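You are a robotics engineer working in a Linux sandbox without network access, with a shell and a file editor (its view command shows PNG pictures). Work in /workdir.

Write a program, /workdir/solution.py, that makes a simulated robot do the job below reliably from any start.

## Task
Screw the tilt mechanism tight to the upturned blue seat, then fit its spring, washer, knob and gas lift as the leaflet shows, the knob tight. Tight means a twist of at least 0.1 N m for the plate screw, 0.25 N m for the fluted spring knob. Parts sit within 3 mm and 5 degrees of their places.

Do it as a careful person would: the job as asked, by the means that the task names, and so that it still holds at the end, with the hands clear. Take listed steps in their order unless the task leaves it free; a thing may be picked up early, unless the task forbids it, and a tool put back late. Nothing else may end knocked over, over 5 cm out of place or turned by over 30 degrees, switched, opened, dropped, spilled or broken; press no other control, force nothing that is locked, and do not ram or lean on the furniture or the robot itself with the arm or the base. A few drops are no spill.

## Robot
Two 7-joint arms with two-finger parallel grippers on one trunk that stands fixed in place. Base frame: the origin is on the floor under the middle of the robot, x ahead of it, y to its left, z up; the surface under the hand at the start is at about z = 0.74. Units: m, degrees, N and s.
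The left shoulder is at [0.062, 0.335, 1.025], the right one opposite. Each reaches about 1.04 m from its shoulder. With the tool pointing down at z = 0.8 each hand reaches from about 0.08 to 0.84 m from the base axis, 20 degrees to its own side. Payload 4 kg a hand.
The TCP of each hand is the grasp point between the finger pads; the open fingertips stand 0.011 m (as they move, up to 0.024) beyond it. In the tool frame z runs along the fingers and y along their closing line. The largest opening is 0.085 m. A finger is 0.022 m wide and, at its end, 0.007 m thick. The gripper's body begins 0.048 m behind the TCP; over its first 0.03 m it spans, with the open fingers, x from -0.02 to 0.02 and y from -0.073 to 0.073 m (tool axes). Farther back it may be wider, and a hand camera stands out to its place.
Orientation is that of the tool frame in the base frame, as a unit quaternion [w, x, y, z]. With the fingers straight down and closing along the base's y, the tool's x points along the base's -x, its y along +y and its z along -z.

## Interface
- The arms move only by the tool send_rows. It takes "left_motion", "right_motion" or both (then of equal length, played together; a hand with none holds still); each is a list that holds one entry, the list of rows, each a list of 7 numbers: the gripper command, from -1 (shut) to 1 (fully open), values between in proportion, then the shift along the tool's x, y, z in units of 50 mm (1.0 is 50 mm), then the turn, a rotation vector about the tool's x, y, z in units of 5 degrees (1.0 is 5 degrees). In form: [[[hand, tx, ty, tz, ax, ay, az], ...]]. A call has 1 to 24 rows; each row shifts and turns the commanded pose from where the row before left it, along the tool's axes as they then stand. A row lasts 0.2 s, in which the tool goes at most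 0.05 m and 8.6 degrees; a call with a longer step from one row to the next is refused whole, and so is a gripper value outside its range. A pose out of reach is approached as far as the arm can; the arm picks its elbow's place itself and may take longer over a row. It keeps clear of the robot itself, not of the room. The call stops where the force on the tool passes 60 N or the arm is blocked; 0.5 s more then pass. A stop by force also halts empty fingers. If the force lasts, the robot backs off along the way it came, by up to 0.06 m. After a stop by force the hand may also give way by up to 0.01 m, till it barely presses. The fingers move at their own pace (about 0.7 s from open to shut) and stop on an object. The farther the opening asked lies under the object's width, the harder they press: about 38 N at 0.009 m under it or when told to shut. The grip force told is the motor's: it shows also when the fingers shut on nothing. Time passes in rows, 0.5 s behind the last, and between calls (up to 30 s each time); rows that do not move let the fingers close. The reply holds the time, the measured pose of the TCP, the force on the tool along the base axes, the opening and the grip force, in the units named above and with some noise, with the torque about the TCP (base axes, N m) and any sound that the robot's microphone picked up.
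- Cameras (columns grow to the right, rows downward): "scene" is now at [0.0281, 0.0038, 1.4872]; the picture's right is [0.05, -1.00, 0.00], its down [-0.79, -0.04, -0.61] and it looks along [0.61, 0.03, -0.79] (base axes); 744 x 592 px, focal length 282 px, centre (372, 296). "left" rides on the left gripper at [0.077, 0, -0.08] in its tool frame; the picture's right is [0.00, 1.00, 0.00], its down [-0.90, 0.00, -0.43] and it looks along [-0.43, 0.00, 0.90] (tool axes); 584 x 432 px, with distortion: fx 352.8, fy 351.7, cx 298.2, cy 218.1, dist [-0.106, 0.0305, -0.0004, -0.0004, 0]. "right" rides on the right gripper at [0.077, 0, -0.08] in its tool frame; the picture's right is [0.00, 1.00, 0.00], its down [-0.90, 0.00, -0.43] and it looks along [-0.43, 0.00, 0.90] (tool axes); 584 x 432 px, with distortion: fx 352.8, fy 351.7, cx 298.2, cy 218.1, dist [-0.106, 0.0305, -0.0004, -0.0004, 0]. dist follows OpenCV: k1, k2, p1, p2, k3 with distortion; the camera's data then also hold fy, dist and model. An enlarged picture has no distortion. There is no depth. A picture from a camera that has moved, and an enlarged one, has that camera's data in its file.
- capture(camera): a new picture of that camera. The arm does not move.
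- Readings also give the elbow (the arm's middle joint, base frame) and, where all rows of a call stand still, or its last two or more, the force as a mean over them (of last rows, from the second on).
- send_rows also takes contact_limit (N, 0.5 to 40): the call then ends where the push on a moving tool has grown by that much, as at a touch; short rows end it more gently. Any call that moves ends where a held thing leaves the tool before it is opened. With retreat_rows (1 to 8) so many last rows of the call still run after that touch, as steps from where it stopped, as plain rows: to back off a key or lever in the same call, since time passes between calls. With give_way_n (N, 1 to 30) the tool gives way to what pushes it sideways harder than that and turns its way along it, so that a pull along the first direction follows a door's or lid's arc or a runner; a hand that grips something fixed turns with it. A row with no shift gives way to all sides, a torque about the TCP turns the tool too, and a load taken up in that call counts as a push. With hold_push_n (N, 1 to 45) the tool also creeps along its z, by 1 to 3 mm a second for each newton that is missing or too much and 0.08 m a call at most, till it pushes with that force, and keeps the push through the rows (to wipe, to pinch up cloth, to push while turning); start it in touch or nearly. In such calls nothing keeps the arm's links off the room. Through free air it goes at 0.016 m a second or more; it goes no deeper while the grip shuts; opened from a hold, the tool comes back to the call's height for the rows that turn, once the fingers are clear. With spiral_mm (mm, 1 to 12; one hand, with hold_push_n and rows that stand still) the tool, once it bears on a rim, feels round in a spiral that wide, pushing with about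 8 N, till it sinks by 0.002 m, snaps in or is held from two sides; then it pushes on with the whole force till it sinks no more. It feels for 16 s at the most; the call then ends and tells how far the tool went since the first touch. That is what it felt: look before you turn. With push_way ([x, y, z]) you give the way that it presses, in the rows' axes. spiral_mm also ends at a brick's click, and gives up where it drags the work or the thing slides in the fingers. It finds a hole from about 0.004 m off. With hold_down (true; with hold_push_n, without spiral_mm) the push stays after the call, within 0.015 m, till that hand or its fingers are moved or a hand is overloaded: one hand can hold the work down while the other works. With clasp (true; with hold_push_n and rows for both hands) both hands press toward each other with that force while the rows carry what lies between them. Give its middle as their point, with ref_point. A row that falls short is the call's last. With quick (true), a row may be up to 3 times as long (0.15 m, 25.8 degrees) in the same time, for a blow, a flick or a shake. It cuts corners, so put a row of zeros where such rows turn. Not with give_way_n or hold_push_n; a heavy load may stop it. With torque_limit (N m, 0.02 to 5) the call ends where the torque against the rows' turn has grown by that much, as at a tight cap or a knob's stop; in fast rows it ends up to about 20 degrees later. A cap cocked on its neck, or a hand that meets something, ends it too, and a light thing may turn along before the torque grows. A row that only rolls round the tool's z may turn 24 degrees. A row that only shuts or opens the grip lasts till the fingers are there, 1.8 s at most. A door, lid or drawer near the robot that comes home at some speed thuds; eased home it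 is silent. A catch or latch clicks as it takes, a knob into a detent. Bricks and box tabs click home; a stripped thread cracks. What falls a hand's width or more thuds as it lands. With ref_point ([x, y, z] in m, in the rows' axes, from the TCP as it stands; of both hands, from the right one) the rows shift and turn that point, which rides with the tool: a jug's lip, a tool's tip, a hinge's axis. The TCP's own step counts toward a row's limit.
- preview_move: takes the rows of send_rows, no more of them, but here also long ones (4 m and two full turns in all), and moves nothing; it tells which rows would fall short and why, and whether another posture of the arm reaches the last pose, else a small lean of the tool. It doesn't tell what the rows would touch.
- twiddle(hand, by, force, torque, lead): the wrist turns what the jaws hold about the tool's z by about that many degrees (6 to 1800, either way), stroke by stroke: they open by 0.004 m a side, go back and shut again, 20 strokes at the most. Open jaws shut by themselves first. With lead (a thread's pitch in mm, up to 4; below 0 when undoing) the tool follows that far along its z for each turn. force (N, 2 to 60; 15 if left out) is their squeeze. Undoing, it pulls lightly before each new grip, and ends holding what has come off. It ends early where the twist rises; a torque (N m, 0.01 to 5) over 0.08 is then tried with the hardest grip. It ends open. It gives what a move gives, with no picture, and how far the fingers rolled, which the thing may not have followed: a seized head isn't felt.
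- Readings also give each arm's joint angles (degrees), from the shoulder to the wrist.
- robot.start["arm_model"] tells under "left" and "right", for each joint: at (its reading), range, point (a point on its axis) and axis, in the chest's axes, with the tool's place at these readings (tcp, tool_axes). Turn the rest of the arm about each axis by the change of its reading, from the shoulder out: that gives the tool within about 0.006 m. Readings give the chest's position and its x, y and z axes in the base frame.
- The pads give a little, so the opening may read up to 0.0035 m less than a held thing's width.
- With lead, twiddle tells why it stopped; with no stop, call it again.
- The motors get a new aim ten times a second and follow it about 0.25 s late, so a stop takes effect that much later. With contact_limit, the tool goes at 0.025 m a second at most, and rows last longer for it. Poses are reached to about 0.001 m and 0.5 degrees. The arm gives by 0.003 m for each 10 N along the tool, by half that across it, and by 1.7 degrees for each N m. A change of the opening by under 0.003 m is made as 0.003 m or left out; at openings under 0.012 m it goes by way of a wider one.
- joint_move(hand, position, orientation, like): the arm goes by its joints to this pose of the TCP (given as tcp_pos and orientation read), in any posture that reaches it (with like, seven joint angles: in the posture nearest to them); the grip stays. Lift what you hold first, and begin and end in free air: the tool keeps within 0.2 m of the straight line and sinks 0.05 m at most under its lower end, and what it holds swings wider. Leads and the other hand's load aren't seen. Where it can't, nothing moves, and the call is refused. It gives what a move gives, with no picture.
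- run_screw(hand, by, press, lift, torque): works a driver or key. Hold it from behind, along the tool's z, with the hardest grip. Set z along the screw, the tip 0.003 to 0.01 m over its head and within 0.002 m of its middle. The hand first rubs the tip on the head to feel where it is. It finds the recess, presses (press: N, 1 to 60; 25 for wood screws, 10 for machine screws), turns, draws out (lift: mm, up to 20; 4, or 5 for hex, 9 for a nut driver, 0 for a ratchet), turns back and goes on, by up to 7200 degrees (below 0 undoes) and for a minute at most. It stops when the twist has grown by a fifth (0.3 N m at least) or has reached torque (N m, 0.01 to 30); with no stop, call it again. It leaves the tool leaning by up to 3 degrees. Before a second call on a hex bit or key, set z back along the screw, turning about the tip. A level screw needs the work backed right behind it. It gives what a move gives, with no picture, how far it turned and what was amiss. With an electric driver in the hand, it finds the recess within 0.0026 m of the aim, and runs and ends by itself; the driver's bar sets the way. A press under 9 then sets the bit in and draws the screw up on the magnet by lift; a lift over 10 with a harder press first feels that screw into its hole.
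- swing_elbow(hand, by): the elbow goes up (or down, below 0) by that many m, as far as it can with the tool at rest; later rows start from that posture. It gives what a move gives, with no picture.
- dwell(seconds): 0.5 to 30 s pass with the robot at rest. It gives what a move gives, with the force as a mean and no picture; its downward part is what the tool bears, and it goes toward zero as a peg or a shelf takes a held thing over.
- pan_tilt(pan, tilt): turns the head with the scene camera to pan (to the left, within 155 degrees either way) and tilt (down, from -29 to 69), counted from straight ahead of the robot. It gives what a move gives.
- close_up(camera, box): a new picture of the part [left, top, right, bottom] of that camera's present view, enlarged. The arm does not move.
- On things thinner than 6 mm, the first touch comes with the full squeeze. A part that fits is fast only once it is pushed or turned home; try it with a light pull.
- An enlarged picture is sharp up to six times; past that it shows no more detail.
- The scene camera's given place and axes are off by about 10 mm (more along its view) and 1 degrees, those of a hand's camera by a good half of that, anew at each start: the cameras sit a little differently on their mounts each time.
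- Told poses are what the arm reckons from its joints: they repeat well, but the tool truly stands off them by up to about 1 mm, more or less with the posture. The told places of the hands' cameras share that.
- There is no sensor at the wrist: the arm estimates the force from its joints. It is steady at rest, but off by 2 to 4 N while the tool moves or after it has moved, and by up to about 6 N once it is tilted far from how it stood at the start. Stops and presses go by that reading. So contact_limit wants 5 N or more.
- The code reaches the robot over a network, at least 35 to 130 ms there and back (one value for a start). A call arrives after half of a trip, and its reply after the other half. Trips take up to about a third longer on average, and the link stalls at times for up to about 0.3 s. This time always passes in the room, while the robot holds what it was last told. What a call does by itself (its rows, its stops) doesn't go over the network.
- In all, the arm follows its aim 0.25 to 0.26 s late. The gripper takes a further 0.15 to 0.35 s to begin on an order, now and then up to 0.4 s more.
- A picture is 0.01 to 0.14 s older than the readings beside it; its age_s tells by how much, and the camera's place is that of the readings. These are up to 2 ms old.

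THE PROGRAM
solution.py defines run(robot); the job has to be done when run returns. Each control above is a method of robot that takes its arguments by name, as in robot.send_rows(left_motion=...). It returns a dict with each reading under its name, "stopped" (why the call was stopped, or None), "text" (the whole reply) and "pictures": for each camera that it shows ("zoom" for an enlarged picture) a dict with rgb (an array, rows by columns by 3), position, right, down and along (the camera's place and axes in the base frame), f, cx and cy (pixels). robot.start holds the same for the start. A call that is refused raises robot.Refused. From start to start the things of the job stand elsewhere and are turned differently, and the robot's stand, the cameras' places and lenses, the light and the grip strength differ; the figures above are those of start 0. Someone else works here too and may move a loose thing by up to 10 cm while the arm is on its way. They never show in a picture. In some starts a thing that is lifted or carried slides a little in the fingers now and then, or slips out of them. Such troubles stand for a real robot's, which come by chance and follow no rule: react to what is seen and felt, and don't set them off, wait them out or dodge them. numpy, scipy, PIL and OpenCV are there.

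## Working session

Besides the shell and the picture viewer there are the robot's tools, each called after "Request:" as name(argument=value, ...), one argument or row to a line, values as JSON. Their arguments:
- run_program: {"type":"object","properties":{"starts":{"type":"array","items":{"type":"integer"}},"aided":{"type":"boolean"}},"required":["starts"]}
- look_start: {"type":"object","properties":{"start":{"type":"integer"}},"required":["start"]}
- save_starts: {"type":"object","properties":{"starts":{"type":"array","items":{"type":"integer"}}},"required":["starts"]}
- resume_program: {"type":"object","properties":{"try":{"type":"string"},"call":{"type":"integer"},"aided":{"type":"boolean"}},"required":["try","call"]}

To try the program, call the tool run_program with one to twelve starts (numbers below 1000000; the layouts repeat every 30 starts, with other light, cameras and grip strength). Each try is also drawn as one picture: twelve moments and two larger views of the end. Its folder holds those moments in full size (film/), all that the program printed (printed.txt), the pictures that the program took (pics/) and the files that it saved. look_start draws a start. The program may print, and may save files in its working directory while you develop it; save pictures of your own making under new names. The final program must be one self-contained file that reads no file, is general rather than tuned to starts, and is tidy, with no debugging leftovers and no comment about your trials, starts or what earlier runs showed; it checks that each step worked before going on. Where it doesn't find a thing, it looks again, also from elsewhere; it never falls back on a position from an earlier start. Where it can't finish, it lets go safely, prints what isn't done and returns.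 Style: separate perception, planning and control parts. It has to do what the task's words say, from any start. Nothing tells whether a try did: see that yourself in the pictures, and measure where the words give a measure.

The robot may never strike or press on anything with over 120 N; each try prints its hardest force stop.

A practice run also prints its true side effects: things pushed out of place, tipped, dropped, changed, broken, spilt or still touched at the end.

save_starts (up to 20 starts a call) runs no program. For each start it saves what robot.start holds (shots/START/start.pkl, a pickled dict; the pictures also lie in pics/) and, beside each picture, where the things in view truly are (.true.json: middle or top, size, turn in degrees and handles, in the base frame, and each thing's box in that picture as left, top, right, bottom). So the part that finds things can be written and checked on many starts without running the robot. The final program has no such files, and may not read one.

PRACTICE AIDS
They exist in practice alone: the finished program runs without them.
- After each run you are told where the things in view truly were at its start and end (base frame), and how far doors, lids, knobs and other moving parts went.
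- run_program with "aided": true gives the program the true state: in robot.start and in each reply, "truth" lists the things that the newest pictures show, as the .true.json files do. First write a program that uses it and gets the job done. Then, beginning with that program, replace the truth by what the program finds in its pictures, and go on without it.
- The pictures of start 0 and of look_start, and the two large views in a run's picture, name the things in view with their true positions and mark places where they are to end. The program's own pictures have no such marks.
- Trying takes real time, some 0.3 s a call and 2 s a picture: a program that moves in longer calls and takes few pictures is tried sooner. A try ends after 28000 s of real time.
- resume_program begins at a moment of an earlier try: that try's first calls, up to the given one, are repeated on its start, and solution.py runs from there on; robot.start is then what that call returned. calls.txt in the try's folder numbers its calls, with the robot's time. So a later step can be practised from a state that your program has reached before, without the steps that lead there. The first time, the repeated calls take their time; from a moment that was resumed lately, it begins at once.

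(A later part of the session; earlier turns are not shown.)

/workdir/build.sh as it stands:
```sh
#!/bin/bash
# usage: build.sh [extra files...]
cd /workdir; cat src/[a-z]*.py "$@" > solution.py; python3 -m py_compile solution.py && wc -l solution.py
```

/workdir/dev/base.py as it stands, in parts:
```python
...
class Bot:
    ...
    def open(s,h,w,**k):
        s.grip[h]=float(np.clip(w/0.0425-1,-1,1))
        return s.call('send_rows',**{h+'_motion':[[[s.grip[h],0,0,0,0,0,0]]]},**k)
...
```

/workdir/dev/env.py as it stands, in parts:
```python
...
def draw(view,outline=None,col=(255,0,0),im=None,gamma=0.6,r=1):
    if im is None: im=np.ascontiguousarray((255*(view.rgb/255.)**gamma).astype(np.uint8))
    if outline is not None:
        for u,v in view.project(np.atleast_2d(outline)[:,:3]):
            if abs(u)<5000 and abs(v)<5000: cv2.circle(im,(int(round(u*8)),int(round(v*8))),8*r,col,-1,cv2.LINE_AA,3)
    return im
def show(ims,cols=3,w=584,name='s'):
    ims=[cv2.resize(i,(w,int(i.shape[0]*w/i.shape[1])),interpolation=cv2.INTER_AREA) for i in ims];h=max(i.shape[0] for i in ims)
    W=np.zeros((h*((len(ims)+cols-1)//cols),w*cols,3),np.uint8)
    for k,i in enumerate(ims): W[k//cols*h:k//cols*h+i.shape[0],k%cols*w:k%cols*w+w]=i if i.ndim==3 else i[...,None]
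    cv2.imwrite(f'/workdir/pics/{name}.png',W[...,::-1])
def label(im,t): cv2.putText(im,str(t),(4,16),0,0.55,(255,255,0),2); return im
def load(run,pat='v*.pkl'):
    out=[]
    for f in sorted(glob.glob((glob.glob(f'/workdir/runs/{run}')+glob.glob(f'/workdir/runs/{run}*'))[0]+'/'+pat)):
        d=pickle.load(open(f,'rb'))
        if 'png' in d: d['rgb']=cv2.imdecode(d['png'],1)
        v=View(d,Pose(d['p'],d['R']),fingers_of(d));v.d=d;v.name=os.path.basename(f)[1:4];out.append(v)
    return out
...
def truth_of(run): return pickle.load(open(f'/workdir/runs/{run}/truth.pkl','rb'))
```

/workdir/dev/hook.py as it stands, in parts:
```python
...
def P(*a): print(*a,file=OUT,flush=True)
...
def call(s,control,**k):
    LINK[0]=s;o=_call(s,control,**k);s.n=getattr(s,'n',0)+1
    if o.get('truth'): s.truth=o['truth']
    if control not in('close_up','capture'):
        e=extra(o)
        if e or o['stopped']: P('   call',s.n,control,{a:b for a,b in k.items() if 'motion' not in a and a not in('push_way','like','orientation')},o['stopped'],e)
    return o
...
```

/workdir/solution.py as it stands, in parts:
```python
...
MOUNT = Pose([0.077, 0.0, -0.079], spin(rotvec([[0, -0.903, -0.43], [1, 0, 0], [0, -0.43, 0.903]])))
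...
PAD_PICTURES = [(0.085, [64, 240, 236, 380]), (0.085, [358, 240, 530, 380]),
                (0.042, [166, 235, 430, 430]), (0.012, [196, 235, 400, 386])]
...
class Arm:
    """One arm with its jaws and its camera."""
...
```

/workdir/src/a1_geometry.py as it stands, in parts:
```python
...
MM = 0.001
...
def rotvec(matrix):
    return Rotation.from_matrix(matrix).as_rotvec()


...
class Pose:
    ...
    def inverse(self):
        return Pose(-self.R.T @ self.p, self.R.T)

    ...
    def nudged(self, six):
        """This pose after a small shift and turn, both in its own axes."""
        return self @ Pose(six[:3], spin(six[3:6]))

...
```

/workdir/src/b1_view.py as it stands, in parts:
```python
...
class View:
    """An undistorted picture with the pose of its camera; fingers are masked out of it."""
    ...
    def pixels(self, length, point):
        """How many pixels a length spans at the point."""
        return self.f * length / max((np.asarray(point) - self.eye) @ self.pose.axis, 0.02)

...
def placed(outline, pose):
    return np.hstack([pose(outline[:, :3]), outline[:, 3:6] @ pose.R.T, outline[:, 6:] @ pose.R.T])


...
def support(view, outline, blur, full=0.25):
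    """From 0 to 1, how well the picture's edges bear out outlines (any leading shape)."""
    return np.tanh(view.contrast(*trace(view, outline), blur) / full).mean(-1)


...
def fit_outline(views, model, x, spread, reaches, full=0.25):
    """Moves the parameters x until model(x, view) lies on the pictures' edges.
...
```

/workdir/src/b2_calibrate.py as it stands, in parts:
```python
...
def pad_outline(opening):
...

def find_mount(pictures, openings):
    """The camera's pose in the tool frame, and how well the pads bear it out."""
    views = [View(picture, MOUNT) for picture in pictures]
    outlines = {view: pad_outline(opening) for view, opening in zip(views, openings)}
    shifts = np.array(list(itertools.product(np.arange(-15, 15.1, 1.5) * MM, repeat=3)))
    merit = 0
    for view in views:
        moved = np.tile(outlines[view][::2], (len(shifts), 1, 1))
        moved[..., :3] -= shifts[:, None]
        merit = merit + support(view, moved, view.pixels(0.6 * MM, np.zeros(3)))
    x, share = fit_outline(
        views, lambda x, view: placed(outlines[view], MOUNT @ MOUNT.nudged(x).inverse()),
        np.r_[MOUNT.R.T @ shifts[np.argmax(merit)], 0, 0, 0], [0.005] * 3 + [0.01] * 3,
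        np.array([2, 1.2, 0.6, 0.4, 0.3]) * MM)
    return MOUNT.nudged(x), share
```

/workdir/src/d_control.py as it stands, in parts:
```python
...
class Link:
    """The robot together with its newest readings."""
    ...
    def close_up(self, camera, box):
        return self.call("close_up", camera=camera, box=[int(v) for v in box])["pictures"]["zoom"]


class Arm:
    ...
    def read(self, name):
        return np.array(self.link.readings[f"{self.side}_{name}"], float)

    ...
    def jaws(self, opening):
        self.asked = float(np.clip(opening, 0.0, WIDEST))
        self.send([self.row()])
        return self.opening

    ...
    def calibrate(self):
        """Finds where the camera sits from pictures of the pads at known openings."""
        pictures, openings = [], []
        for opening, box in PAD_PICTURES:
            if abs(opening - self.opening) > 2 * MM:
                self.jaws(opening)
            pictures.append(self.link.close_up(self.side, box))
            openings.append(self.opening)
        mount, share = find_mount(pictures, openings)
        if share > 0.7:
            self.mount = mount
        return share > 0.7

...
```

```bash
cd /workdir && cat runs/022_start7/pics/001_zoom.json; echo; head -16 runs/022_start7/calls.txt | cut -c1-200
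cat > dev/p0.py <<'E'
exec(open('/workdir/dev/env.py').read())
def pic(run,n):
    d=json.load(open(f'/workdir/runs/{run}/pics/{n:03d}_zoom.json'));d['rgb']=cv2.imread(f'/workdir/runs/{run}/pics/{n:03d}_zoom.png')[...,::-1].copy();return d
ims=[]
for s in [int(a) for a in sys.argv[1:]] or (0,3,7,9,13,19,20,23,25,28):
    for ns in((1,2,4,6),(9,10,12,14)):
        pics=[pic(f'022_start{s}',n) for n in ns];op=[0.0851,0.0851,0.042,0.012];t=time.time()
        m,share=find_mount(pics,op)
        print(s,ns[0],((m.p-MOUNT.p)*1000).round(2),np.degrees(rotvec(MOUNT.R.T@m.R)).round(2),round(share,2),'%.1fs'%(time.time()-t))
        if share<0.75 or len(sys.argv)>1:
            for p,o in zip(pics,op): v=View(p,m);ims.append(label(draw(v,pad_outline(o),gamma=0.5,r=2),f'{s} {ns[0]}'))
if ims: show(ims,4,440)
E
python3 dev/p0.py
```

```text
{"position": [0.3757, 0.0742, 1.1433], "right": [0.0006, 1.0, -0.0], "down": [0.9025, -0.0005, 0.4306], "along": [0.4306, -0.0004, -0.9025], "f": 1018.8, "cx": 742.2, "cy": -63.8, "age_s": 0.083}
1 0.1 s close_up
2 0.2 s close_up
3 1.4 s send_rows
4 1.6 s close_up
5 3.0 s send_rows
6 3.1 s close_up
7 5.8 s send_rows
8 6.0 s close_up
9 6.1 s close_up
10 8.2 s send_rows
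11 8.4 s close_up
12 9.8 s send_rows
13 9.9 s close_up
14 13.0 s send_rows
15 14.1 s send_rows
16 20.5 s joint_move
0 1 [ 0.38  3.2  -1.66] [-0.19 -0.19  0.1 ] 0.81 1.1s
0 9 [  5.55   3.16 -11.76] [-0.31 -0.59  0.54] 0.46 0.9s
3 1 [-0.39 -3.29 -4.95] [-0.88  0.02  0.09] 0.57 0.9s
3 9 [-1.75  4.79 -4.75] [-0.14  0.18  0.27] 0.8 0.9s
7 1 [ 1.99 -2.51 -7.46] [-0.11  0.23 -0.89] 0.89 0.8s
7 9 [-0.95 -4.92 -4.6 ] [-0.48  0.45 -0.31] 0.79 0.8s
9 1 [-2.83  4.79  1.74] [ 0.17  0.09 -0.13] 0.39 0.5s
9 9 [ 0.94  0.13 -4.86] [-0.64  0.33 -0.73] 0.43 0.7s
13 1 [-6.24 -0.83 -1.41] [0.06 0.28 0.52] 0.82 0.7s
13 9 [-0.38 -0.05  7.17] [-0.98 -0.11 -0.8 ] 0.42 0.5s
19 1 [-2.08 -0.93  0.46] [-0.02  0.24  0.02] 0.58 0.7s
19 9 [ 6.79 -1.91 -7.09] [-0.46 -0.05  0.92] 0.78 0.7s
20 1 [ 4.94  2.31 -6.55] [-0.05 -0.1   0.16] 0.42 0.5s
20 9 [ 5.18 -1.93 -3.23] [-0.86 -0.43 -0.34] 0.53 0.7s
23 1 [  7.59  -0.96 -11.55] [-0.38  0.39  0.24] 0.76 0.7s
23 9 [  2.98   2.03 -12.8 ] [-0.74  0.77  0.19] 0.49 0.6s
25 1 [-4.05 -0.16 -1.11] [-0.03  0.47 -0.34] 0.55 0.7s
25 9 [-1.09 -2.54  4.54] [-0.21 -0.48 -0.49] 0.48 0.7s
28 1 [-2.64  0.48  4.84] [-0.21  1.02  0.51] 0.91 0.6s
28 9 [ 0.81  2.67 -3.37] [-1.25  0.22 -0.46] 0.44 0.7s
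```

```bash
cd /workdir && grep -h -o "op 0\.[0-9]*" runs/0*/out.txt | sort | uniq -c | sort -k3 | head -60; ls runs | tr '\n' ' '; python3 dev/p0.py 0 9 >/dev/null
```

```text
      3 op 0.0105
      1 op 0.0216
      2 op 0.0348
      2 op 0.0384
     14 op 0.042
      4 op 0.0423
      1 op 0.0429
      1 op 0.0444
      2 op 0.0447
      1 op 0.0453
     28 op 0.0492
      3 op 0.054
      7 op 0.0579
      1 op 0.0588
      2 op 0.0672
      1 op 0.0681
      1 op 0.0747
      1 op 0.0753
      1 op 0.0756
     48 op 0.0847
     14 op 0.0848
     20 op 0.0849
     34 op 0.0851
    107 op 0.0852
    110 op 0.0853
002_start1 004_start0 005_start0 006_start0 007_start0 008_start22 009_start22 010_start17 010_start28 010_start3 010_start8 011_start22 011_start4 012_start22 013_start22 014_start22 015_start22 016_start22 017_start22 018_start22 019_start22 020_start22 021_start22 022_start0 022_start13 022_start19 022_start20 022_start23 022_start25 022_start28 022_start3 022_start7 022_start9 
```

View /workdir/pics/s.png

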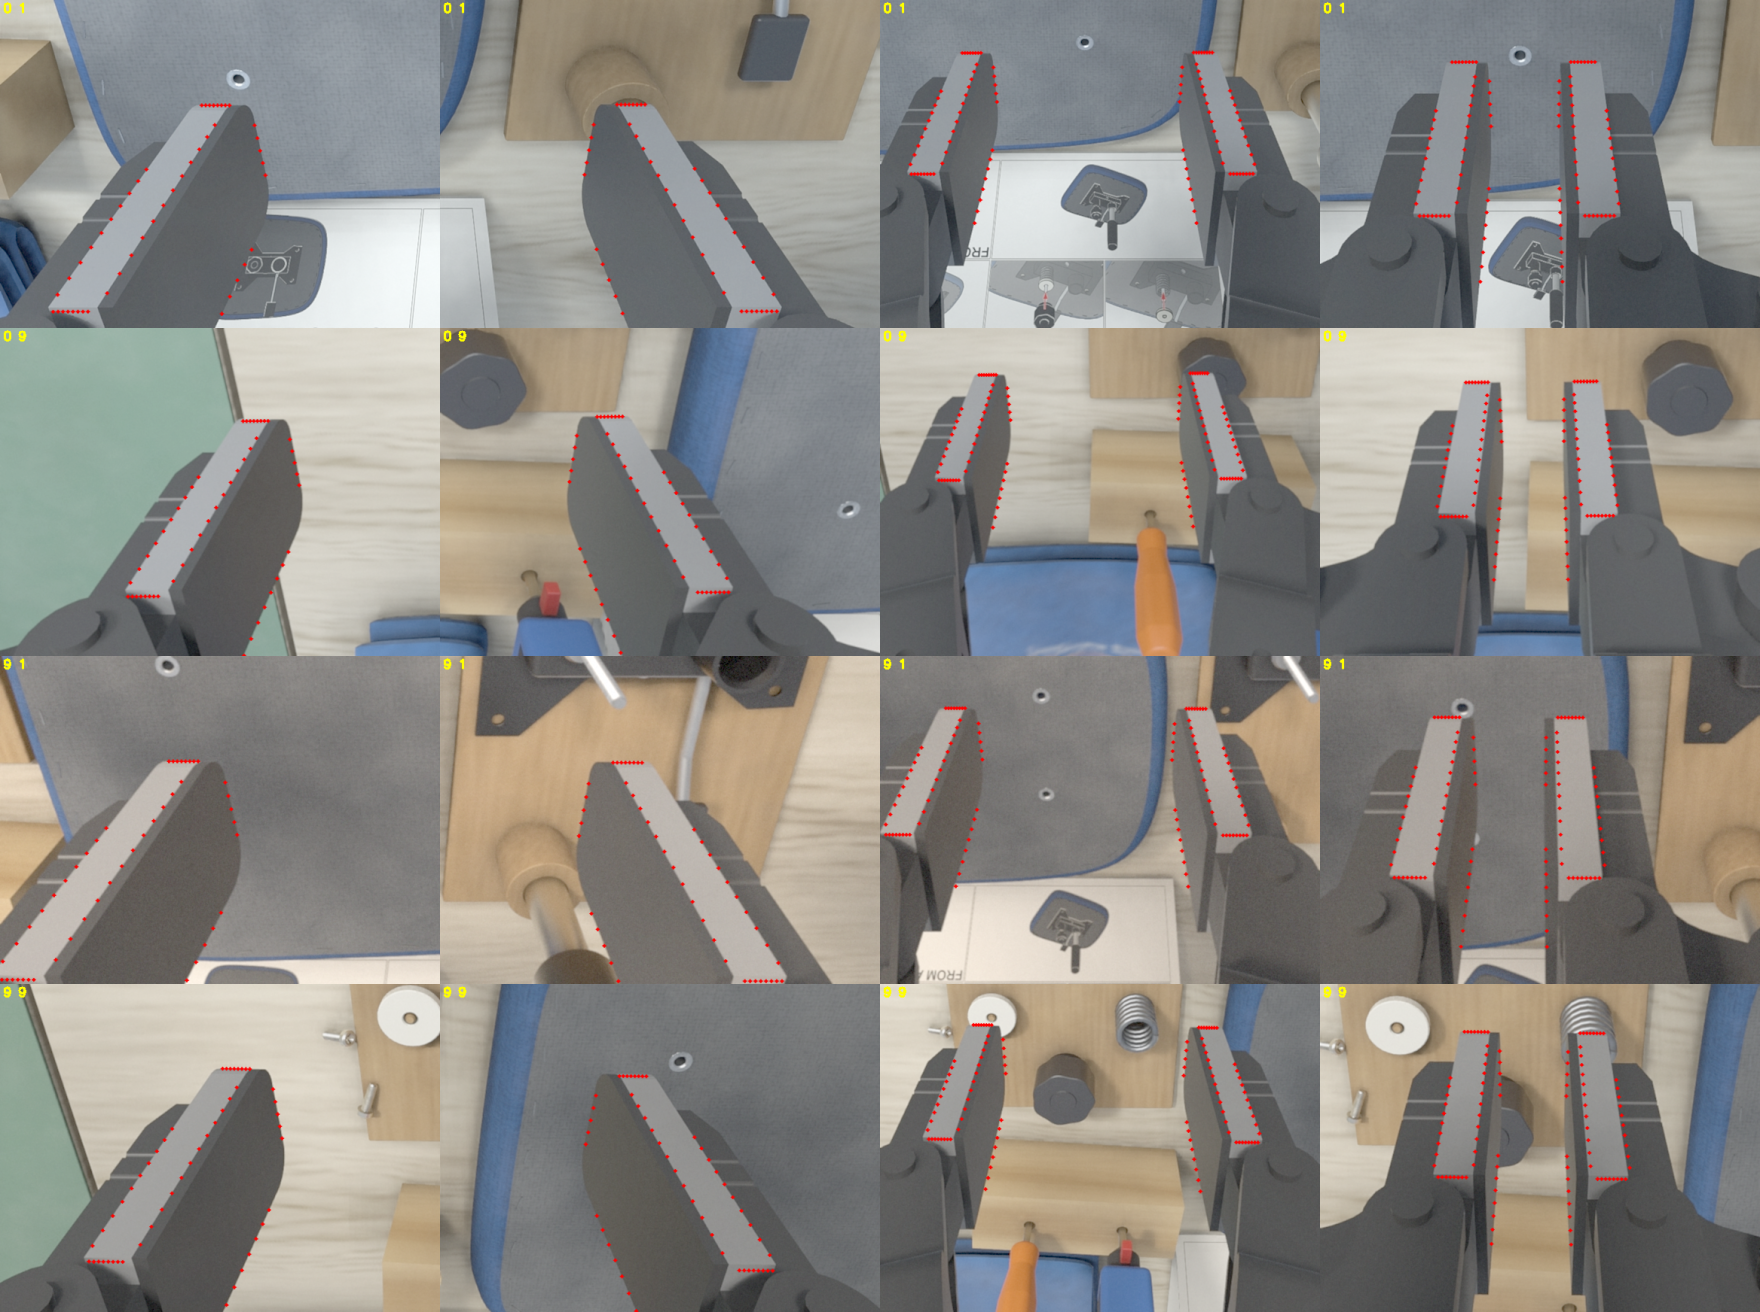

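```bash
cd /workdir && cat > dev/e10.py <<'E'
def run(robot):
    link=Link(robot);LINK[0]=link;link.n=0;D=[]
    for A in [Arm(link,s,robot.start['arm_model'][s]) for s in('left','right')]:
        pics=[];ops=[]
        for opening, box in PAD_PICTURES:
            o=A.opening
            if abs(opening - A.opening) > 2 * MM: o=A.jaws(opening)
            pics.append(link.close_up(A.side, box));link.call('dwell',seconds=0.5);o2=A.opening;link.call('dwell',seconds=0.5)
            ops.append((o,o2,A.opening))
        P(A.side,ops);D.append((pics,ops))
    pickle.dump(D,open('cal.pkl','wb'))
E
./build.sh dev/hook.py dev/e10.py
```

```text
1077 solution.py
```

Request:
run_program(
  starts=[0,7,9,23,3,13],
  aided=true,
)

```text
start 0: the program ran to its end; ended at 24 s after 28 calls; force stops 0; side effects: none; picture: runs/023_start0/film.png
truly, at the start (base frame, m): blue task seat middle [0.648, -0.037, 0.767], turned -90.0 degrees; small tilt mechanism middle [0.608, 0.296, 0.798], turned -90.0 degrees; tilt spring middle [0.568, -0.301, 0.77], turned -90.0 degrees; spring washer middle [0.568, -0.421, 0.762], turned -90.0 degrees; short gas lift middle [0.753, 0.243, 0.871], turned -90.0 degrees; plate screw middle [0.473, -0.363, 0.75], turned 166.0 degrees; plate screw middle [0.515, -0.475, 0.744], turned 64.0 degrees; plate screw middle [0.549, -0.475, 0.744], turned -102.0 degrees; plate screw middle [0.469, -0.454, 0.744], turned -148.0 degrees; fluted spring knob middle [0.633, -0.361, 0.771], turned -90.0 degrees; knob board middle [0.578, -0.361, 0.753], turned -90.0 degrees; cross screwdriver middle [0.756, -0.41, 0.841], turned -92.0 degrees; electric cross screwdriver middle [0.758, -0.324, 0.899], turned -92.0 degrees;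 way bar (green end pushed in: it drives in; red: o middle [0.754, -0.324, 0.848], slid to 0.005 (shut -0.005, open 0.005); mechanism board middle [0.638, 0.298, 0.764], turned -90.0 degrees; electric cross screwdriver shaft middle [0.759, -0.324, 0.795], turned to -0.1 degrees (shut 0.0, open 360.0)
truly, at the end (base frame, m): blue task seat middle [0.648, -0.037, 0.767], turned -90.0 degrees; small tilt mechanism middle [0.608, 0.296, 0.798], turned -90.0 degrees; tilt spring middle [0.568, -0.301, 0.77], turned -90.0 degrees; spring washer middle [0.568, -0.421, 0.762], turned -90.0 degrees; short gas lift middle [0.753, 0.243, 0.871], turned -90.0 degrees; plate screw middle [0.473, -0.363, 0.75], turned 166.0 degrees; plate screw middle [0.515, -0.475, 0.744], turned 64.0 degrees; plate screw middle [0.549, -0.475, 0.744], turned -102.0 degrees; plate screw middle [0.469, -0.454, 0.744], turned -148.0 degrees; fluted spring knob middle [0.633, -0.361, 0.771], turned -90.0 degrees; knob board middle [0.578, -0.361, 0.753], turned -90.0 degrees; cross screwdriver middle [0.756, -0.41, 0.841], turned -92.0 degrees; electric cross screwdriver middle [0.758, -0.324, 0.899], turned -92.0 degrees; mechanism board middle [0.638, 0.298, 0.764], turned -90.0 degrees; electric cross screwdriver shaft middle [0.759, -0.324, 0.795], turned to -0.1 degrees (shut 0.0, open 360.0); tool block middle [0.757, -0.366, 0.775], turned -92.0 degrees
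truly, parts that move: way bar (green end pushed in: it drives in; red: o slides from -5 (shut) to 5 (open) mm: 5 at the start, 5 to 5 on the way, 5 at the end; electric cross screwdriver shaft turns from 0 (shut) to 360 (open) degrees: -0.1 at the start, -0.1 to -0.1 on the way, -0.1 at the end

start 7: the program ran to its end; ended at 25 s after 28 calls; force stops 0; side effects: none; picture: runs/023_start7/film.png
truly, at the start (base frame, m): blue task seat middle [0.648, -0.037, 0.767], turned -90.0 degrees; small tilt mechanism middle [0.608, 0.296, 0.798], turned -90.0 degrees; tilt spring middle [0.568, -0.301, 0.77], turned -90.0 degrees; spring washer middle [0.568, -0.421, 0.762], turned -90.0 degrees; short gas lift middle [0.753, 0.243, 0.871], turned -90.0 degrees; plate screw middle [0.471, -0.422, 0.749], turned -159.0 degrees; plate screw middle [0.522, -0.45, 0.753], turned -18.0 degrees; plate screw middle [0.53, -0.402, 0.753], turned -3.0 degrees; plate screw middle [0.657, -0.457, 0.753], turned -117.0 degrees; fluted spring knob middle [0.633, -0.361, 0.771], turned -90.0 degrees; mechanism board middle [0.638, 0.298, 0.764], turned -90.0 degrees
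truly, at the end (base frame, m): blue task seat middle [0.648, -0.037, 0.767], turned -90.0 degrees; small tilt mechanism middle [0.608, 0.296, 0.798], turned -90.0 degrees; tilt spring middle [0.568, -0.301, 0.77], turned -90.0 degrees; spring washer middle [0.568, -0.421, 0.762], turned -90.0 degrees; short gas lift middle [0.753, 0.243, 0.871], turned -90.0 degrees; plate screw middle [0.471, -0.422, 0.749], turned -159.0 degrees; plate screw middle [0.522, -0.45, 0.753], turned -18.0 degrees; plate screw middle [0.53, -0.402, 0.753], turned -3.0 degrees; plate screw middle [0.657, -0.457, 0.753], turned -117.0 degrees; fluted spring knob middle [0.633, -0.361, 0.771], turned -90.0 degrees; mechanism board middle [0.638, 0.298, 0.764], turned -90.0 degrees

start 9: the program ran to its end; ended at 23 s after 28 calls; force stops 0; side effects: none; picture: runs/023_start9/film.png
truly, at the start (base frame, m): blue task seat middle [0.683, 0.14, 0.767], turned -90.0 degrees; small tilt mechanism middle [0.643, 0.473, 0.798], turned -90.0 degrees; tilt spring middle [0.603, -0.125, 0.77], turned -90.0 degrees; spring washer middle [0.603, -0.245, 0.762], turned -90.0 degrees; short gas lift middle [0.788, 0.42, 0.871], turned -90.0 degrees; plate screw middle [0.628, -0.296, 0.748], turned -116.0 degrees; plate screw middle [0.488, -0.173, 0.744], turned 123.0 degrees; plate screw middle [0.674, -0.28, 0.753], turned -138.0 degrees; plate screw middle [0.518, -0.281, 0.752], turned -53.0 degrees; fluted spring knob middle [0.668, -0.185, 0.771], turned -90.0 degrees; knob board middle [0.613, -0.185, 0.753], turned -90.0 degrees; electric cross screwdriver middle [0.803, -0.132, 0.899], turned -94.0 degrees; cross screwdriver middle [0.798, -0.218, 0.841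], turned -94.0 degrees; way bar (green end pushed in: it drives in; red: o middle [0.798, -0.132, 0.848], slid to 0.005 (shut -0.005, open 0.005)
truly, at the end (base frame, m): blue task seat middle [0.683, 0.14, 0.767], turned -90.0 degrees; small tilt mechanism middle [0.643, 0.473, 0.798], turned -90.0 degrees; tilt spring middle [0.603, -0.125, 0.77], turned -90.0 degrees; spring washer middle [0.603, -0.245, 0.762], turned -90.0 degrees; short gas lift middle [0.788, 0.42, 0.871], turned -90.0 degrees; plate screw middle [0.628, -0.296, 0.748], turned -116.0 degrees; plate screw middle [0.488, -0.173, 0.744], turned 123.0 degrees; plate screw middle [0.674, -0.28, 0.753], turned -138.0 degrees; plate screw middle [0.518, -0.281, 0.752], turned -53.0 degrees; fluted spring knob middle [0.668, -0.185, 0.771], turned -90.0 degrees; knob board middle [0.613, -0.185, 0.753], turned -90.0 degrees; electric cross screwdriver middle [0.803, -0.132, 0.899], turned -94.0 degrees; cross screwdriver middle [0.798, -0.218, 0.841], turned -94.0 degrees; way bar (green end pushed in: it drives in; red: o middle [0.798, -0.132, 0.848], slid to 0.005 (shut -0.005, open 0.005)
truly, parts that move: way bar (green end pushed in: it drives in; red: o slides from -5 (shut) to 5 (open) mm: 5 at the start, 5 to 5 on the way, 5 at the end

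start 23: the program ran to its end; ended at 25 s after 28 calls; force stops 0; side effects: none; picture: runs/023_start23/film.png
truly, at the start (base frame, m): blue task seat middle [0.718, 0.105, 0.767], turned -90.0 degrees; small tilt mechanism middle [0.677, 0.445, 0.798], turned -92.0 degrees; tilt spring middle [0.638, -0.16, 0.77], turned -90.0 degrees; spring washer middle [0.638, -0.28, 0.762], turned -90.0 degrees; short gas lift middle [0.82, 0.386, 0.871], turned -92.0 degrees; plate screw middle [0.596, -0.218, 0.753], turned 146.0 degrees; plate screw middle [0.543, -0.23, 0.744], turned 143.0 degrees; plate screw middle [0.739, -0.338, 0.744], turned -64.0 degrees; plate screw middle [0.658, -0.328, 0.749], turned -108.0 degrees; fluted spring knob middle [0.703, -0.22, 0.771], turned -90.0 degrees; knob board middle [0.648, -0.22, 0.753], turned -90.0 degrees
truly, at the end (base frame, m): blue task seat middle [0.718, 0.105, 0.767], turned -90.0 degrees; small tilt mechanism middle [0.677, 0.445, 0.798], turned -92.0 degrees; tilt spring middle [0.638, -0.16, 0.77], turned -90.0 degrees; spring washer middle [0.638, -0.28, 0.762], turned -90.0 degrees; short gas lift middle [0.82, 0.386, 0.871], turned -92.0 degrees; plate screw middle [0.596, -0.218, 0.753], turned 146.0 degrees; plate screw middle [0.543, -0.23, 0.744], turned 143.0 degrees; plate screw middle [0.739, -0.338, 0.744], turned -64.0 degrees; plate screw middle [0.658, -0.328, 0.749], turned -108.0 degrees; fluted spring knob middle [0.703, -0.22, 0.771], turned -90.0 degrees; knob board middle [0.648, -0.22, 0.753], turned -90.0 degrees

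start 3: the program ran to its end; ended at 23 s after 28 calls; force stops 0; side effects: none; picture: runs/023_start3/film.png
truly, at the start (base frame, m): blue task seat middle [0.648, 0.034, 0.767], turned -90.0 degrees; small tilt mechanism middle [0.608, 0.367, 0.798], turned -90.0 degrees; tilt spring middle [0.568, -0.231, 0.77], turned -90.0 degrees; spring washer middle [0.568, -0.351, 0.762], turned -90.0 degrees; short gas lift middle [0.753, 0.314, 0.871], turned -90.0 degrees; plate screw middle [0.466, -0.234, 0.744], turned -51.0 degrees; plate screw middle [0.543, -0.304, 0.753], turned -165.0 degrees; plate screw middle [0.503, -0.313, 0.761], turned -90.0 degrees; plate screw middle [0.473, -0.367, 0.749], turned -119.0 degrees; fluted spring knob middle [0.651, -0.446, 0.766], turned 3.0 degrees; electric cross screwdriver middle [0.756, -0.248, 0.899], turned -90.0 degrees; knob board middle [0.578, -0.291, 0.753], turned -90.0 degrees
truly, at the end (base frame, m): blue task seat middle [0.648, 0.034, 0.767], turned -90.0 degrees; small tilt mechanism middle [0.608, 0.367, 0.798], turned -90.0 degrees; tilt spring middle [0.568, -0.231, 0.77], turned -90.0 degrees; spring washer middle [0.568, -0.351, 0.762], turned -90.0 degrees; short gas lift middle [0.753, 0.314, 0.871], turned -90.0 degrees; plate screw middle [0.466, -0.234, 0.744], turned -51.0 degrees; plate screw middle [0.543, -0.304, 0.753], turned -165.0 degrees; plate screw middle [0.503, -0.313, 0.761], turned -90.0 degrees; plate screw middle [0.473, -0.367, 0.749], turned -119.0 degrees; fluted spring knob middle [0.651, -0.446, 0.766], turned 3.0 degrees; electric cross screwdriver middle [0.756, -0.248, 0.899], turned -90.0 degrees; knob board middle [0.578, -0.291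, 0.753], turned -90.0 degrees

start 13: the program ran to its end; ended at 24 s after 28 calls; force stops 0; side effects: none; picture: runs/023_start13/film.png
truly, at the start (base frame, m): blue task seat middle [0.648, 0.105, 0.767], turned -90.0 degrees; small tilt mechanism middle [0.621, 0.444, 0.798], turned -87.0 degrees; tilt spring middle [0.472, -0.321, 0.765], turned 142.0 degrees; spring washer middle [0.571, -0.275, 0.762], turned -88.0 degrees; short gas lift middle [0.769, 0.399, 0.871], turned -87.0 degrees; plate screw middle [0.48, -0.195, 0.753], turned -146.0 degrees; plate screw middle [0.473, -0.173, 0.749], turned -165.0 degrees; plate screw middle [0.531, -0.241, 0.753], turned -129.0 degrees; plate screw middle [0.527, -0.18, 0.753], turned 75.0 degrees; fluted spring knob middle [0.634, -0.213, 0.771], turned -88.0 degrees; knob board middle [0.579, -0.215, 0.753], turned -88.0 degrees; electric cross screwdriver middle [0.754, -0.182, 0.899], turned -88.0 degrees; way bar (green end pushed in: it drives in; red: o middle [0.749, -0.182, 0.848], slid to 0.005 (shut -0.005, open 0.005); cross screwdriver middle [0.757, -0.267, 0.841], turned -88.0 degrees; electric cross screwdriver shaft middle [0.754, -0.181, 0.795], turned to -0.1 degrees (shut 0.0, open 360.0); tool block middle [0.756, -0.224, 0.775], turned -88.0 degrees
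truly, at the end (base frame, m): blue task seat middle [0.648, 0.105, 0.767], turned -90.0 degrees; small tilt mechanism middle [0.621, 0.444, 0.798], turned -87.0 degrees; tilt spring middle [0.472, -0.321, 0.765], turned 142.0 degrees; spring washer middle [0.571, -0.275, 0.762], turned -88.0 degrees; short gas lift middle [0.769, 0.399, 0.871], turned -87.0 degrees; plate screw middle [0.48, -0.195, 0.753], turned -146.0 degrees; plate screw middle [0.473, -0.173, 0.749], turned -165.0 degrees; plate screw middle [0.531, -0.241, 0.753], turned -129.0 degrees; plate screw middle [0.527, -0.18, 0.753], turned 75.0 degrees; fluted spring knob middle [0.634, -0.213, 0.771], turned -88.0 degrees; knob board middle [0.579, -0.215, 0.753], turned -88.0 degrees; electric cross screwdriver middle [0.754, -0.182, 0.899], turned -88.0 degrees; way bar (green end pushed in: it drives in; red: o middle [0.749, -0.182, 0.848], slid to 0.005 (shut -0.005, open 0.005); cross screwdriver middle [0.757, -0.267, 0.841], turned -88.0 degrees; electric cross screwdriver shaft middle [0.754, -0.181, 0.795], turned to -0.1 degrees (shut 0.0, open 360.0); tool block middle [0.756, -0.224, 0.775], turned -88.0 degrees
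truly, parts that move: way bar (green end pushed in: it drives in; red: o slides from -5 (shut) to 5 (open) mm: 5 at the start, 5 to 5 on the way, 5 at the end; electric cross screwdriver shaft turns from 0 (shut) to 360 (open) degrees: -0.1 at the start, -0.1 to -0.1 on the way, -0.1 at the end
```

```bash
cd /workdir && cat runs/023_start{0,7,9}/out.txt | cut -c1-200
cat > dev/p0.py <<'E'
exec(open('/workdir/dev/env.py').read())
ims=[]
for s in (0,7,9,23,3,13):
    for k,(pics,ops) in enumerate(pickle.load(open(f'/workdir/runs/023_start{s}/cal.pkl','rb'))):
        for j in (0,2):
            op=[o[j] for o in ops];m,share=find_mount(pics,op)
            print(s,k,j,((m.p-MOUNT.p)*1000).round(2),np.degrees(rotvec(MOUNT.R.T@m.R)).round(2),round(share,2))
E
python3 dev/p0.py
```

```text
left [(0.0851, 0.0851, 0.0851), (0.0851, 0.0851, 0.0851), (0.0416, 0.0416, 0.0416), (0.0115, 0.0115, 0.0115)]
right [(0.0851, 0.0851, 0.0851), (0.0851, 0.0851, 0.0851), (0.042, 0.042, 0.042), (0.0119, 0.0119, 0.0119)]
left [(0.0853, 0.0853, 0.0853), (0.0853, 0.0853, 0.0853), (0.0423, 0.0423, 0.0423), (0.0125, 0.0125, 0.0125)]
right [(0.0853, 0.0853, 0.0853), (0.0853, 0.0853, 0.0853), (0.0423, 0.0423, 0.0423), (0.0125, 0.0125, 0.0125)]
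left [(0.0852, 0.0852, 0.0852), (0.0852, 0.0852, 0.0852), (0.0423, 0.0423, 0.0423), (0.0117, 0.0117, 0.0117)]
right [(0.0852, 0.0852, 0.0852), (0.0852, 0.0852, 0.0852), (0.0423, 0.0423, 0.0423), (0.0123, 0.0123, 0.0123)]
0 0 0 [ 0.32  3.27 -1.86] [-0.11 -0.21  0.15] 0.78
0 0 2 [ 0.32  3.27 -1.86] [-0.11 -0.21  0.15] 0.78
0 1 0 [  5.4    2.75 -12.34] [-0.12 -0.48  0.37] 0.73
0 1 2 [  5.4    2.75 -12.34] [-0.12 -0.48  0.37] 0.73
7 0 0 [ 2.27 -2.48 -7.53] [-0.2   0.21 -0.88] 0.93
7 0 2 [ 2.27 -2.48 -7.53] [-0.2   0.21 -0.88] 0.93
7 1 0 [-0.72 -4.93 -4.62] [-0.56  0.45 -0.31] 0.78
7 1 2 [-0.72 -4.93 -4.62] [-0.56  0.45 -0.31] 0.78
9 0 0 [-2.82  5.32  1.5 ] [ 0.23 -0.13 -0.02] 0.71
9 0 2 [-2.82  5.32  1.5 ] [ 0.23 -0.13 -0.02] 0.71
9 1 0 [ 0.48  0.54 -5.99] [-0.19  0.23 -0.54] 0.96
9 1 2 [ 0.48  0.54 -5.99] [-0.19  0.23 -0.54] 0.96
23 0 0 [  7.77  -0.98 -11.84] [-0.38  0.42  0.35] 0.6
23 0 2 [  7.77  -0.98 -11.84] [-0.38  0.42  0.35] 0.6
23 1 0 [  2.74   2.3  -13.57] [-0.48  0.65  0.23] 0.71
23 1 2 [  2.74   2.3  -13.57] [-0.48  0.65  0.23] 0.71
3 0 0 [-0.36 -3.68 -5.71] [-0.71  0.21  0.09] 0.81
3 0 2 [-0.36 -3.68 -5.71] [-0.71  0.21  0.09] 0.81
3 1 0 [-1.27  4.79 -4.03] [-0.51  0.17  0.26] 0.71
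3 1 2 [-1.27  4.79 -4.03] [-0.51  0.17  0.26] 0.71
13 0 0 [-6.2  -0.84 -1.3 ] [0.01 0.29 0.52] 0.75
13 0 2 [-6.2  -0.84 -1.3 ] [0.01 0.29 0.52] 0.75
13 1 0 [-1.13 -0.41  5.32] [-0.15  0.12 -0.77] 0.87
13 1 2 [-1.13 -0.41  5.32] [-0.15  0.12 -0.77] 0.87
```

```bash
cd /workdir && python3 - <<'E'
s=open('src/b2_calibrate.py').read()
i=s.index('def find_mount')
s=s[:i]+'''def find_mount(pictures, openings):
    """The camera's pose in the tool frame, and how well the pads bear it out."""
    views = [View(picture, MOUNT) for picture in pictures]
    shifts = np.array(list(itertools.product(np.arange(-18, 18.1, 1.5) * MM, repeat=3)))
    merit = 0
    for view, opening in zip(views, openings):
        shifted = np.tile(pad_outline(opening)[::2], (len(shifts), 1, 1))
        shifted[..., :3] -= shifts[:, None]
        merit = merit + support(view, shifted, view.pixels(0.6 * MM, np.zeros(3)))

    def model(x, view):
        k = views.index(view)
        pads = pad_outline(openings[k] + x[6 + max(k - 1, 0)])
        return placed(pads, MOUNT @ MOUNT.nudged(x).inverse())

    x, share = fit_outline(
        views, model, np.r_[MOUNT.R.T @ shifts[np.argmax(merit)], np.zeros(6)],
        [0.005] * 3 + [0.01] * 3 + [0.05 * MM, 0.5 * MM, 0.5 * MM],
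        np.array([2, 1.2, 0.6, 0.4, 0.3, 0.3]) * MM)
    find_mount.x=x
    return MOUNT.nudged(x), share
'''
open('src/b2_calibrate.py','w').write(s)
E
cat > dev/p0.py <<'E'
exec(open('/workdir/dev/env.py').read())
ims=[]
for s in (0,7,9,23,3,13):
    for k,(pics,ops) in enumerate(pickle.load(open(f'/workdir/runs/023_start{s}/cal.pkl','rb'))):
        op=[o[0] for o in ops];m,share=find_mount(pics,op);x=find_mount.x
        print(s,k,((m.p-MOUNT.p)*1000).round(2),np.degrees(rotvec(MOUNT.R.T@m.R)).round(2),round(share,2),op[1:],((x[6:]+op[1:])*1000).round(2))
E
python3 dev/p0.py
```

```text
0 0 [ 0.05  3.27 -2.28] [ 0.11 -0.23  0.12] 0.8 [0.0851, 0.0416, 0.0115] [85.1  41.58 11.67]
0 1 [  5.38   2.73 -12.15] [-0.16 -0.47  0.37] 0.79 [0.0851, 0.042, 0.0119] [85.08 41.83 11.88]
7 0 [ 2.29 -2.5  -7.59] [-0.2   0.22 -0.89] 0.94 [0.0853, 0.0423, 0.0125] [85.3  42.47 12.52]
7 1 [-1.16 -4.94 -5.33] [-0.21  0.46 -0.3 ] 0.8 [0.0853, 0.0423, 0.0125] [85.27 42.44 12.46]
9 0 [-2.84  5.31  1.55] [ 0.21 -0.13 -0.02] 0.8 [0.0852, 0.0423, 0.0117] [85.16 42.42 11.5 ]
9 1 [ 0.49  0.53 -5.99] [-0.2   0.24 -0.54] 0.97 [0.0852, 0.0423, 0.0123] [85.21 42.3  12.29]
23 0 [  7.55  -0.98 -11.65] [-0.34  0.39  0.24] 0.77 [0.0851, 0.0426, 0.0125] [85.07 42.21 12.33]
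23 1 [  2.7    2.28 -13.44] [-0.5   0.68  0.26] 0.83 [0.0851, 0.0426, 0.0118] [85.07 42.5  11.59]
3 0 [-0.36 -3.62 -5.46] [-0.77  0.18  0.08] 0.83 [0.0853, 0.0424, 0.0124] [85.24 42.28 12.35]
3 1 [-1.62  4.75 -4.66] [-0.22  0.2   0.27] 0.77 [0.0853, 0.0424, 0.0116] [85.25 42.55 11.6 ]
13 0 [-6.23 -0.78 -1.18] [-0.01  0.25  0.5 ] 0.87 [0.0851, 0.0425, 0.0123] [85.08 42.24 12.35]
13 1 [-1.16 -0.36  5.35] [-0.14  0.09 -0.77] 0.95 [0.0851, 0.0425, 0.0123] [85.1  42.35 12.39]
```

```bash
cd /workdir && sed -i '/find_mount.x=x/d' src/b2_calibrate.py && sed -i 's/share > 0.7/share > 0.55/g' src/d_control.py && cat > dev/p2.py <<'E'
exec(open('/workdir/dev/env.py').read())
def disc(r): return cv2.getStructuringElement(cv2.MORPH_ELLIPSE,(2*int(r)+1,)*2)
def crisp(v,point):
    mm=v.pixels(MM,point)
    fine=cv2.GaussianBlur(v.tone,(0,0),1.0);wide=cv2.GaussianBlur(v.tone,(0,0),2.2)
    d=fine-wide
    g=np.sqrt(sum((cv2.Sobel(d,cv2.CV_32F,dx,1-dx)**2)@np.array([1,.5,0.],np.float32) for dx in(0,1)))
    g=cv2.GaussianBlur(g,(0,0),0.8)
    lv=np.log(v.rgb.mean(-1)+12);g=g*np.sqrt(cv2.GaussianBlur(v.rgb.mean(-1)+12,(0,0),3)/120)
    base=np.median(g);tot=0
    for k in (1.8,2.3,3,4):
        m=cv2.morphologyEx((g>k*base).astype(np.uint8),cv2.MORPH_CLOSE,disc(0.4*mm))
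        m=ndimage.binary_fill_holes(m).astype(np.uint8)
        tot=tot+cv2.morphologyEx(m,cv2.MORPH_OPEN,disc(1.8*mm))
    return tot/4,g/base,base
ims=[]
for s in (0,7,9,13,19,20,23,25,28):
    V=load(f'022_start{s}');T=truth_of(f'022_start{s}');S=[v for v in V if v.d['tag']=='plate screw']
    for k,t in enumerate(T['plate screw']):
        v=S[2*k];m,g,b=crisp(v,np.array(t['centre']))
        if k==0: print(s,b,v.pixels(MM,t['centre']))
        im=np.dstack([np.clip(g*30,0,255),m*160,np.clip(g*30,0,255)]).astype(np.uint8)
        ims.append(label(im[90:340,165:415].copy(),f'{s} {k}'))
show(ims,8,200)
E
python3 dev/p2.py
```

```text
0 0.018042274 7.1495795751695885
7 0.01919536 7.069952712633346
9 0.022797279 7.114290274748302
13 0.03038678 7.123772998094935
19 0.017465036 7.114318314211869
20 0.029791642 7.0942106803706375
23 0.0206422 7.101488680776428
25 0.011825888 7.063937770365358
28 0.013873017 7.071949608425094
```

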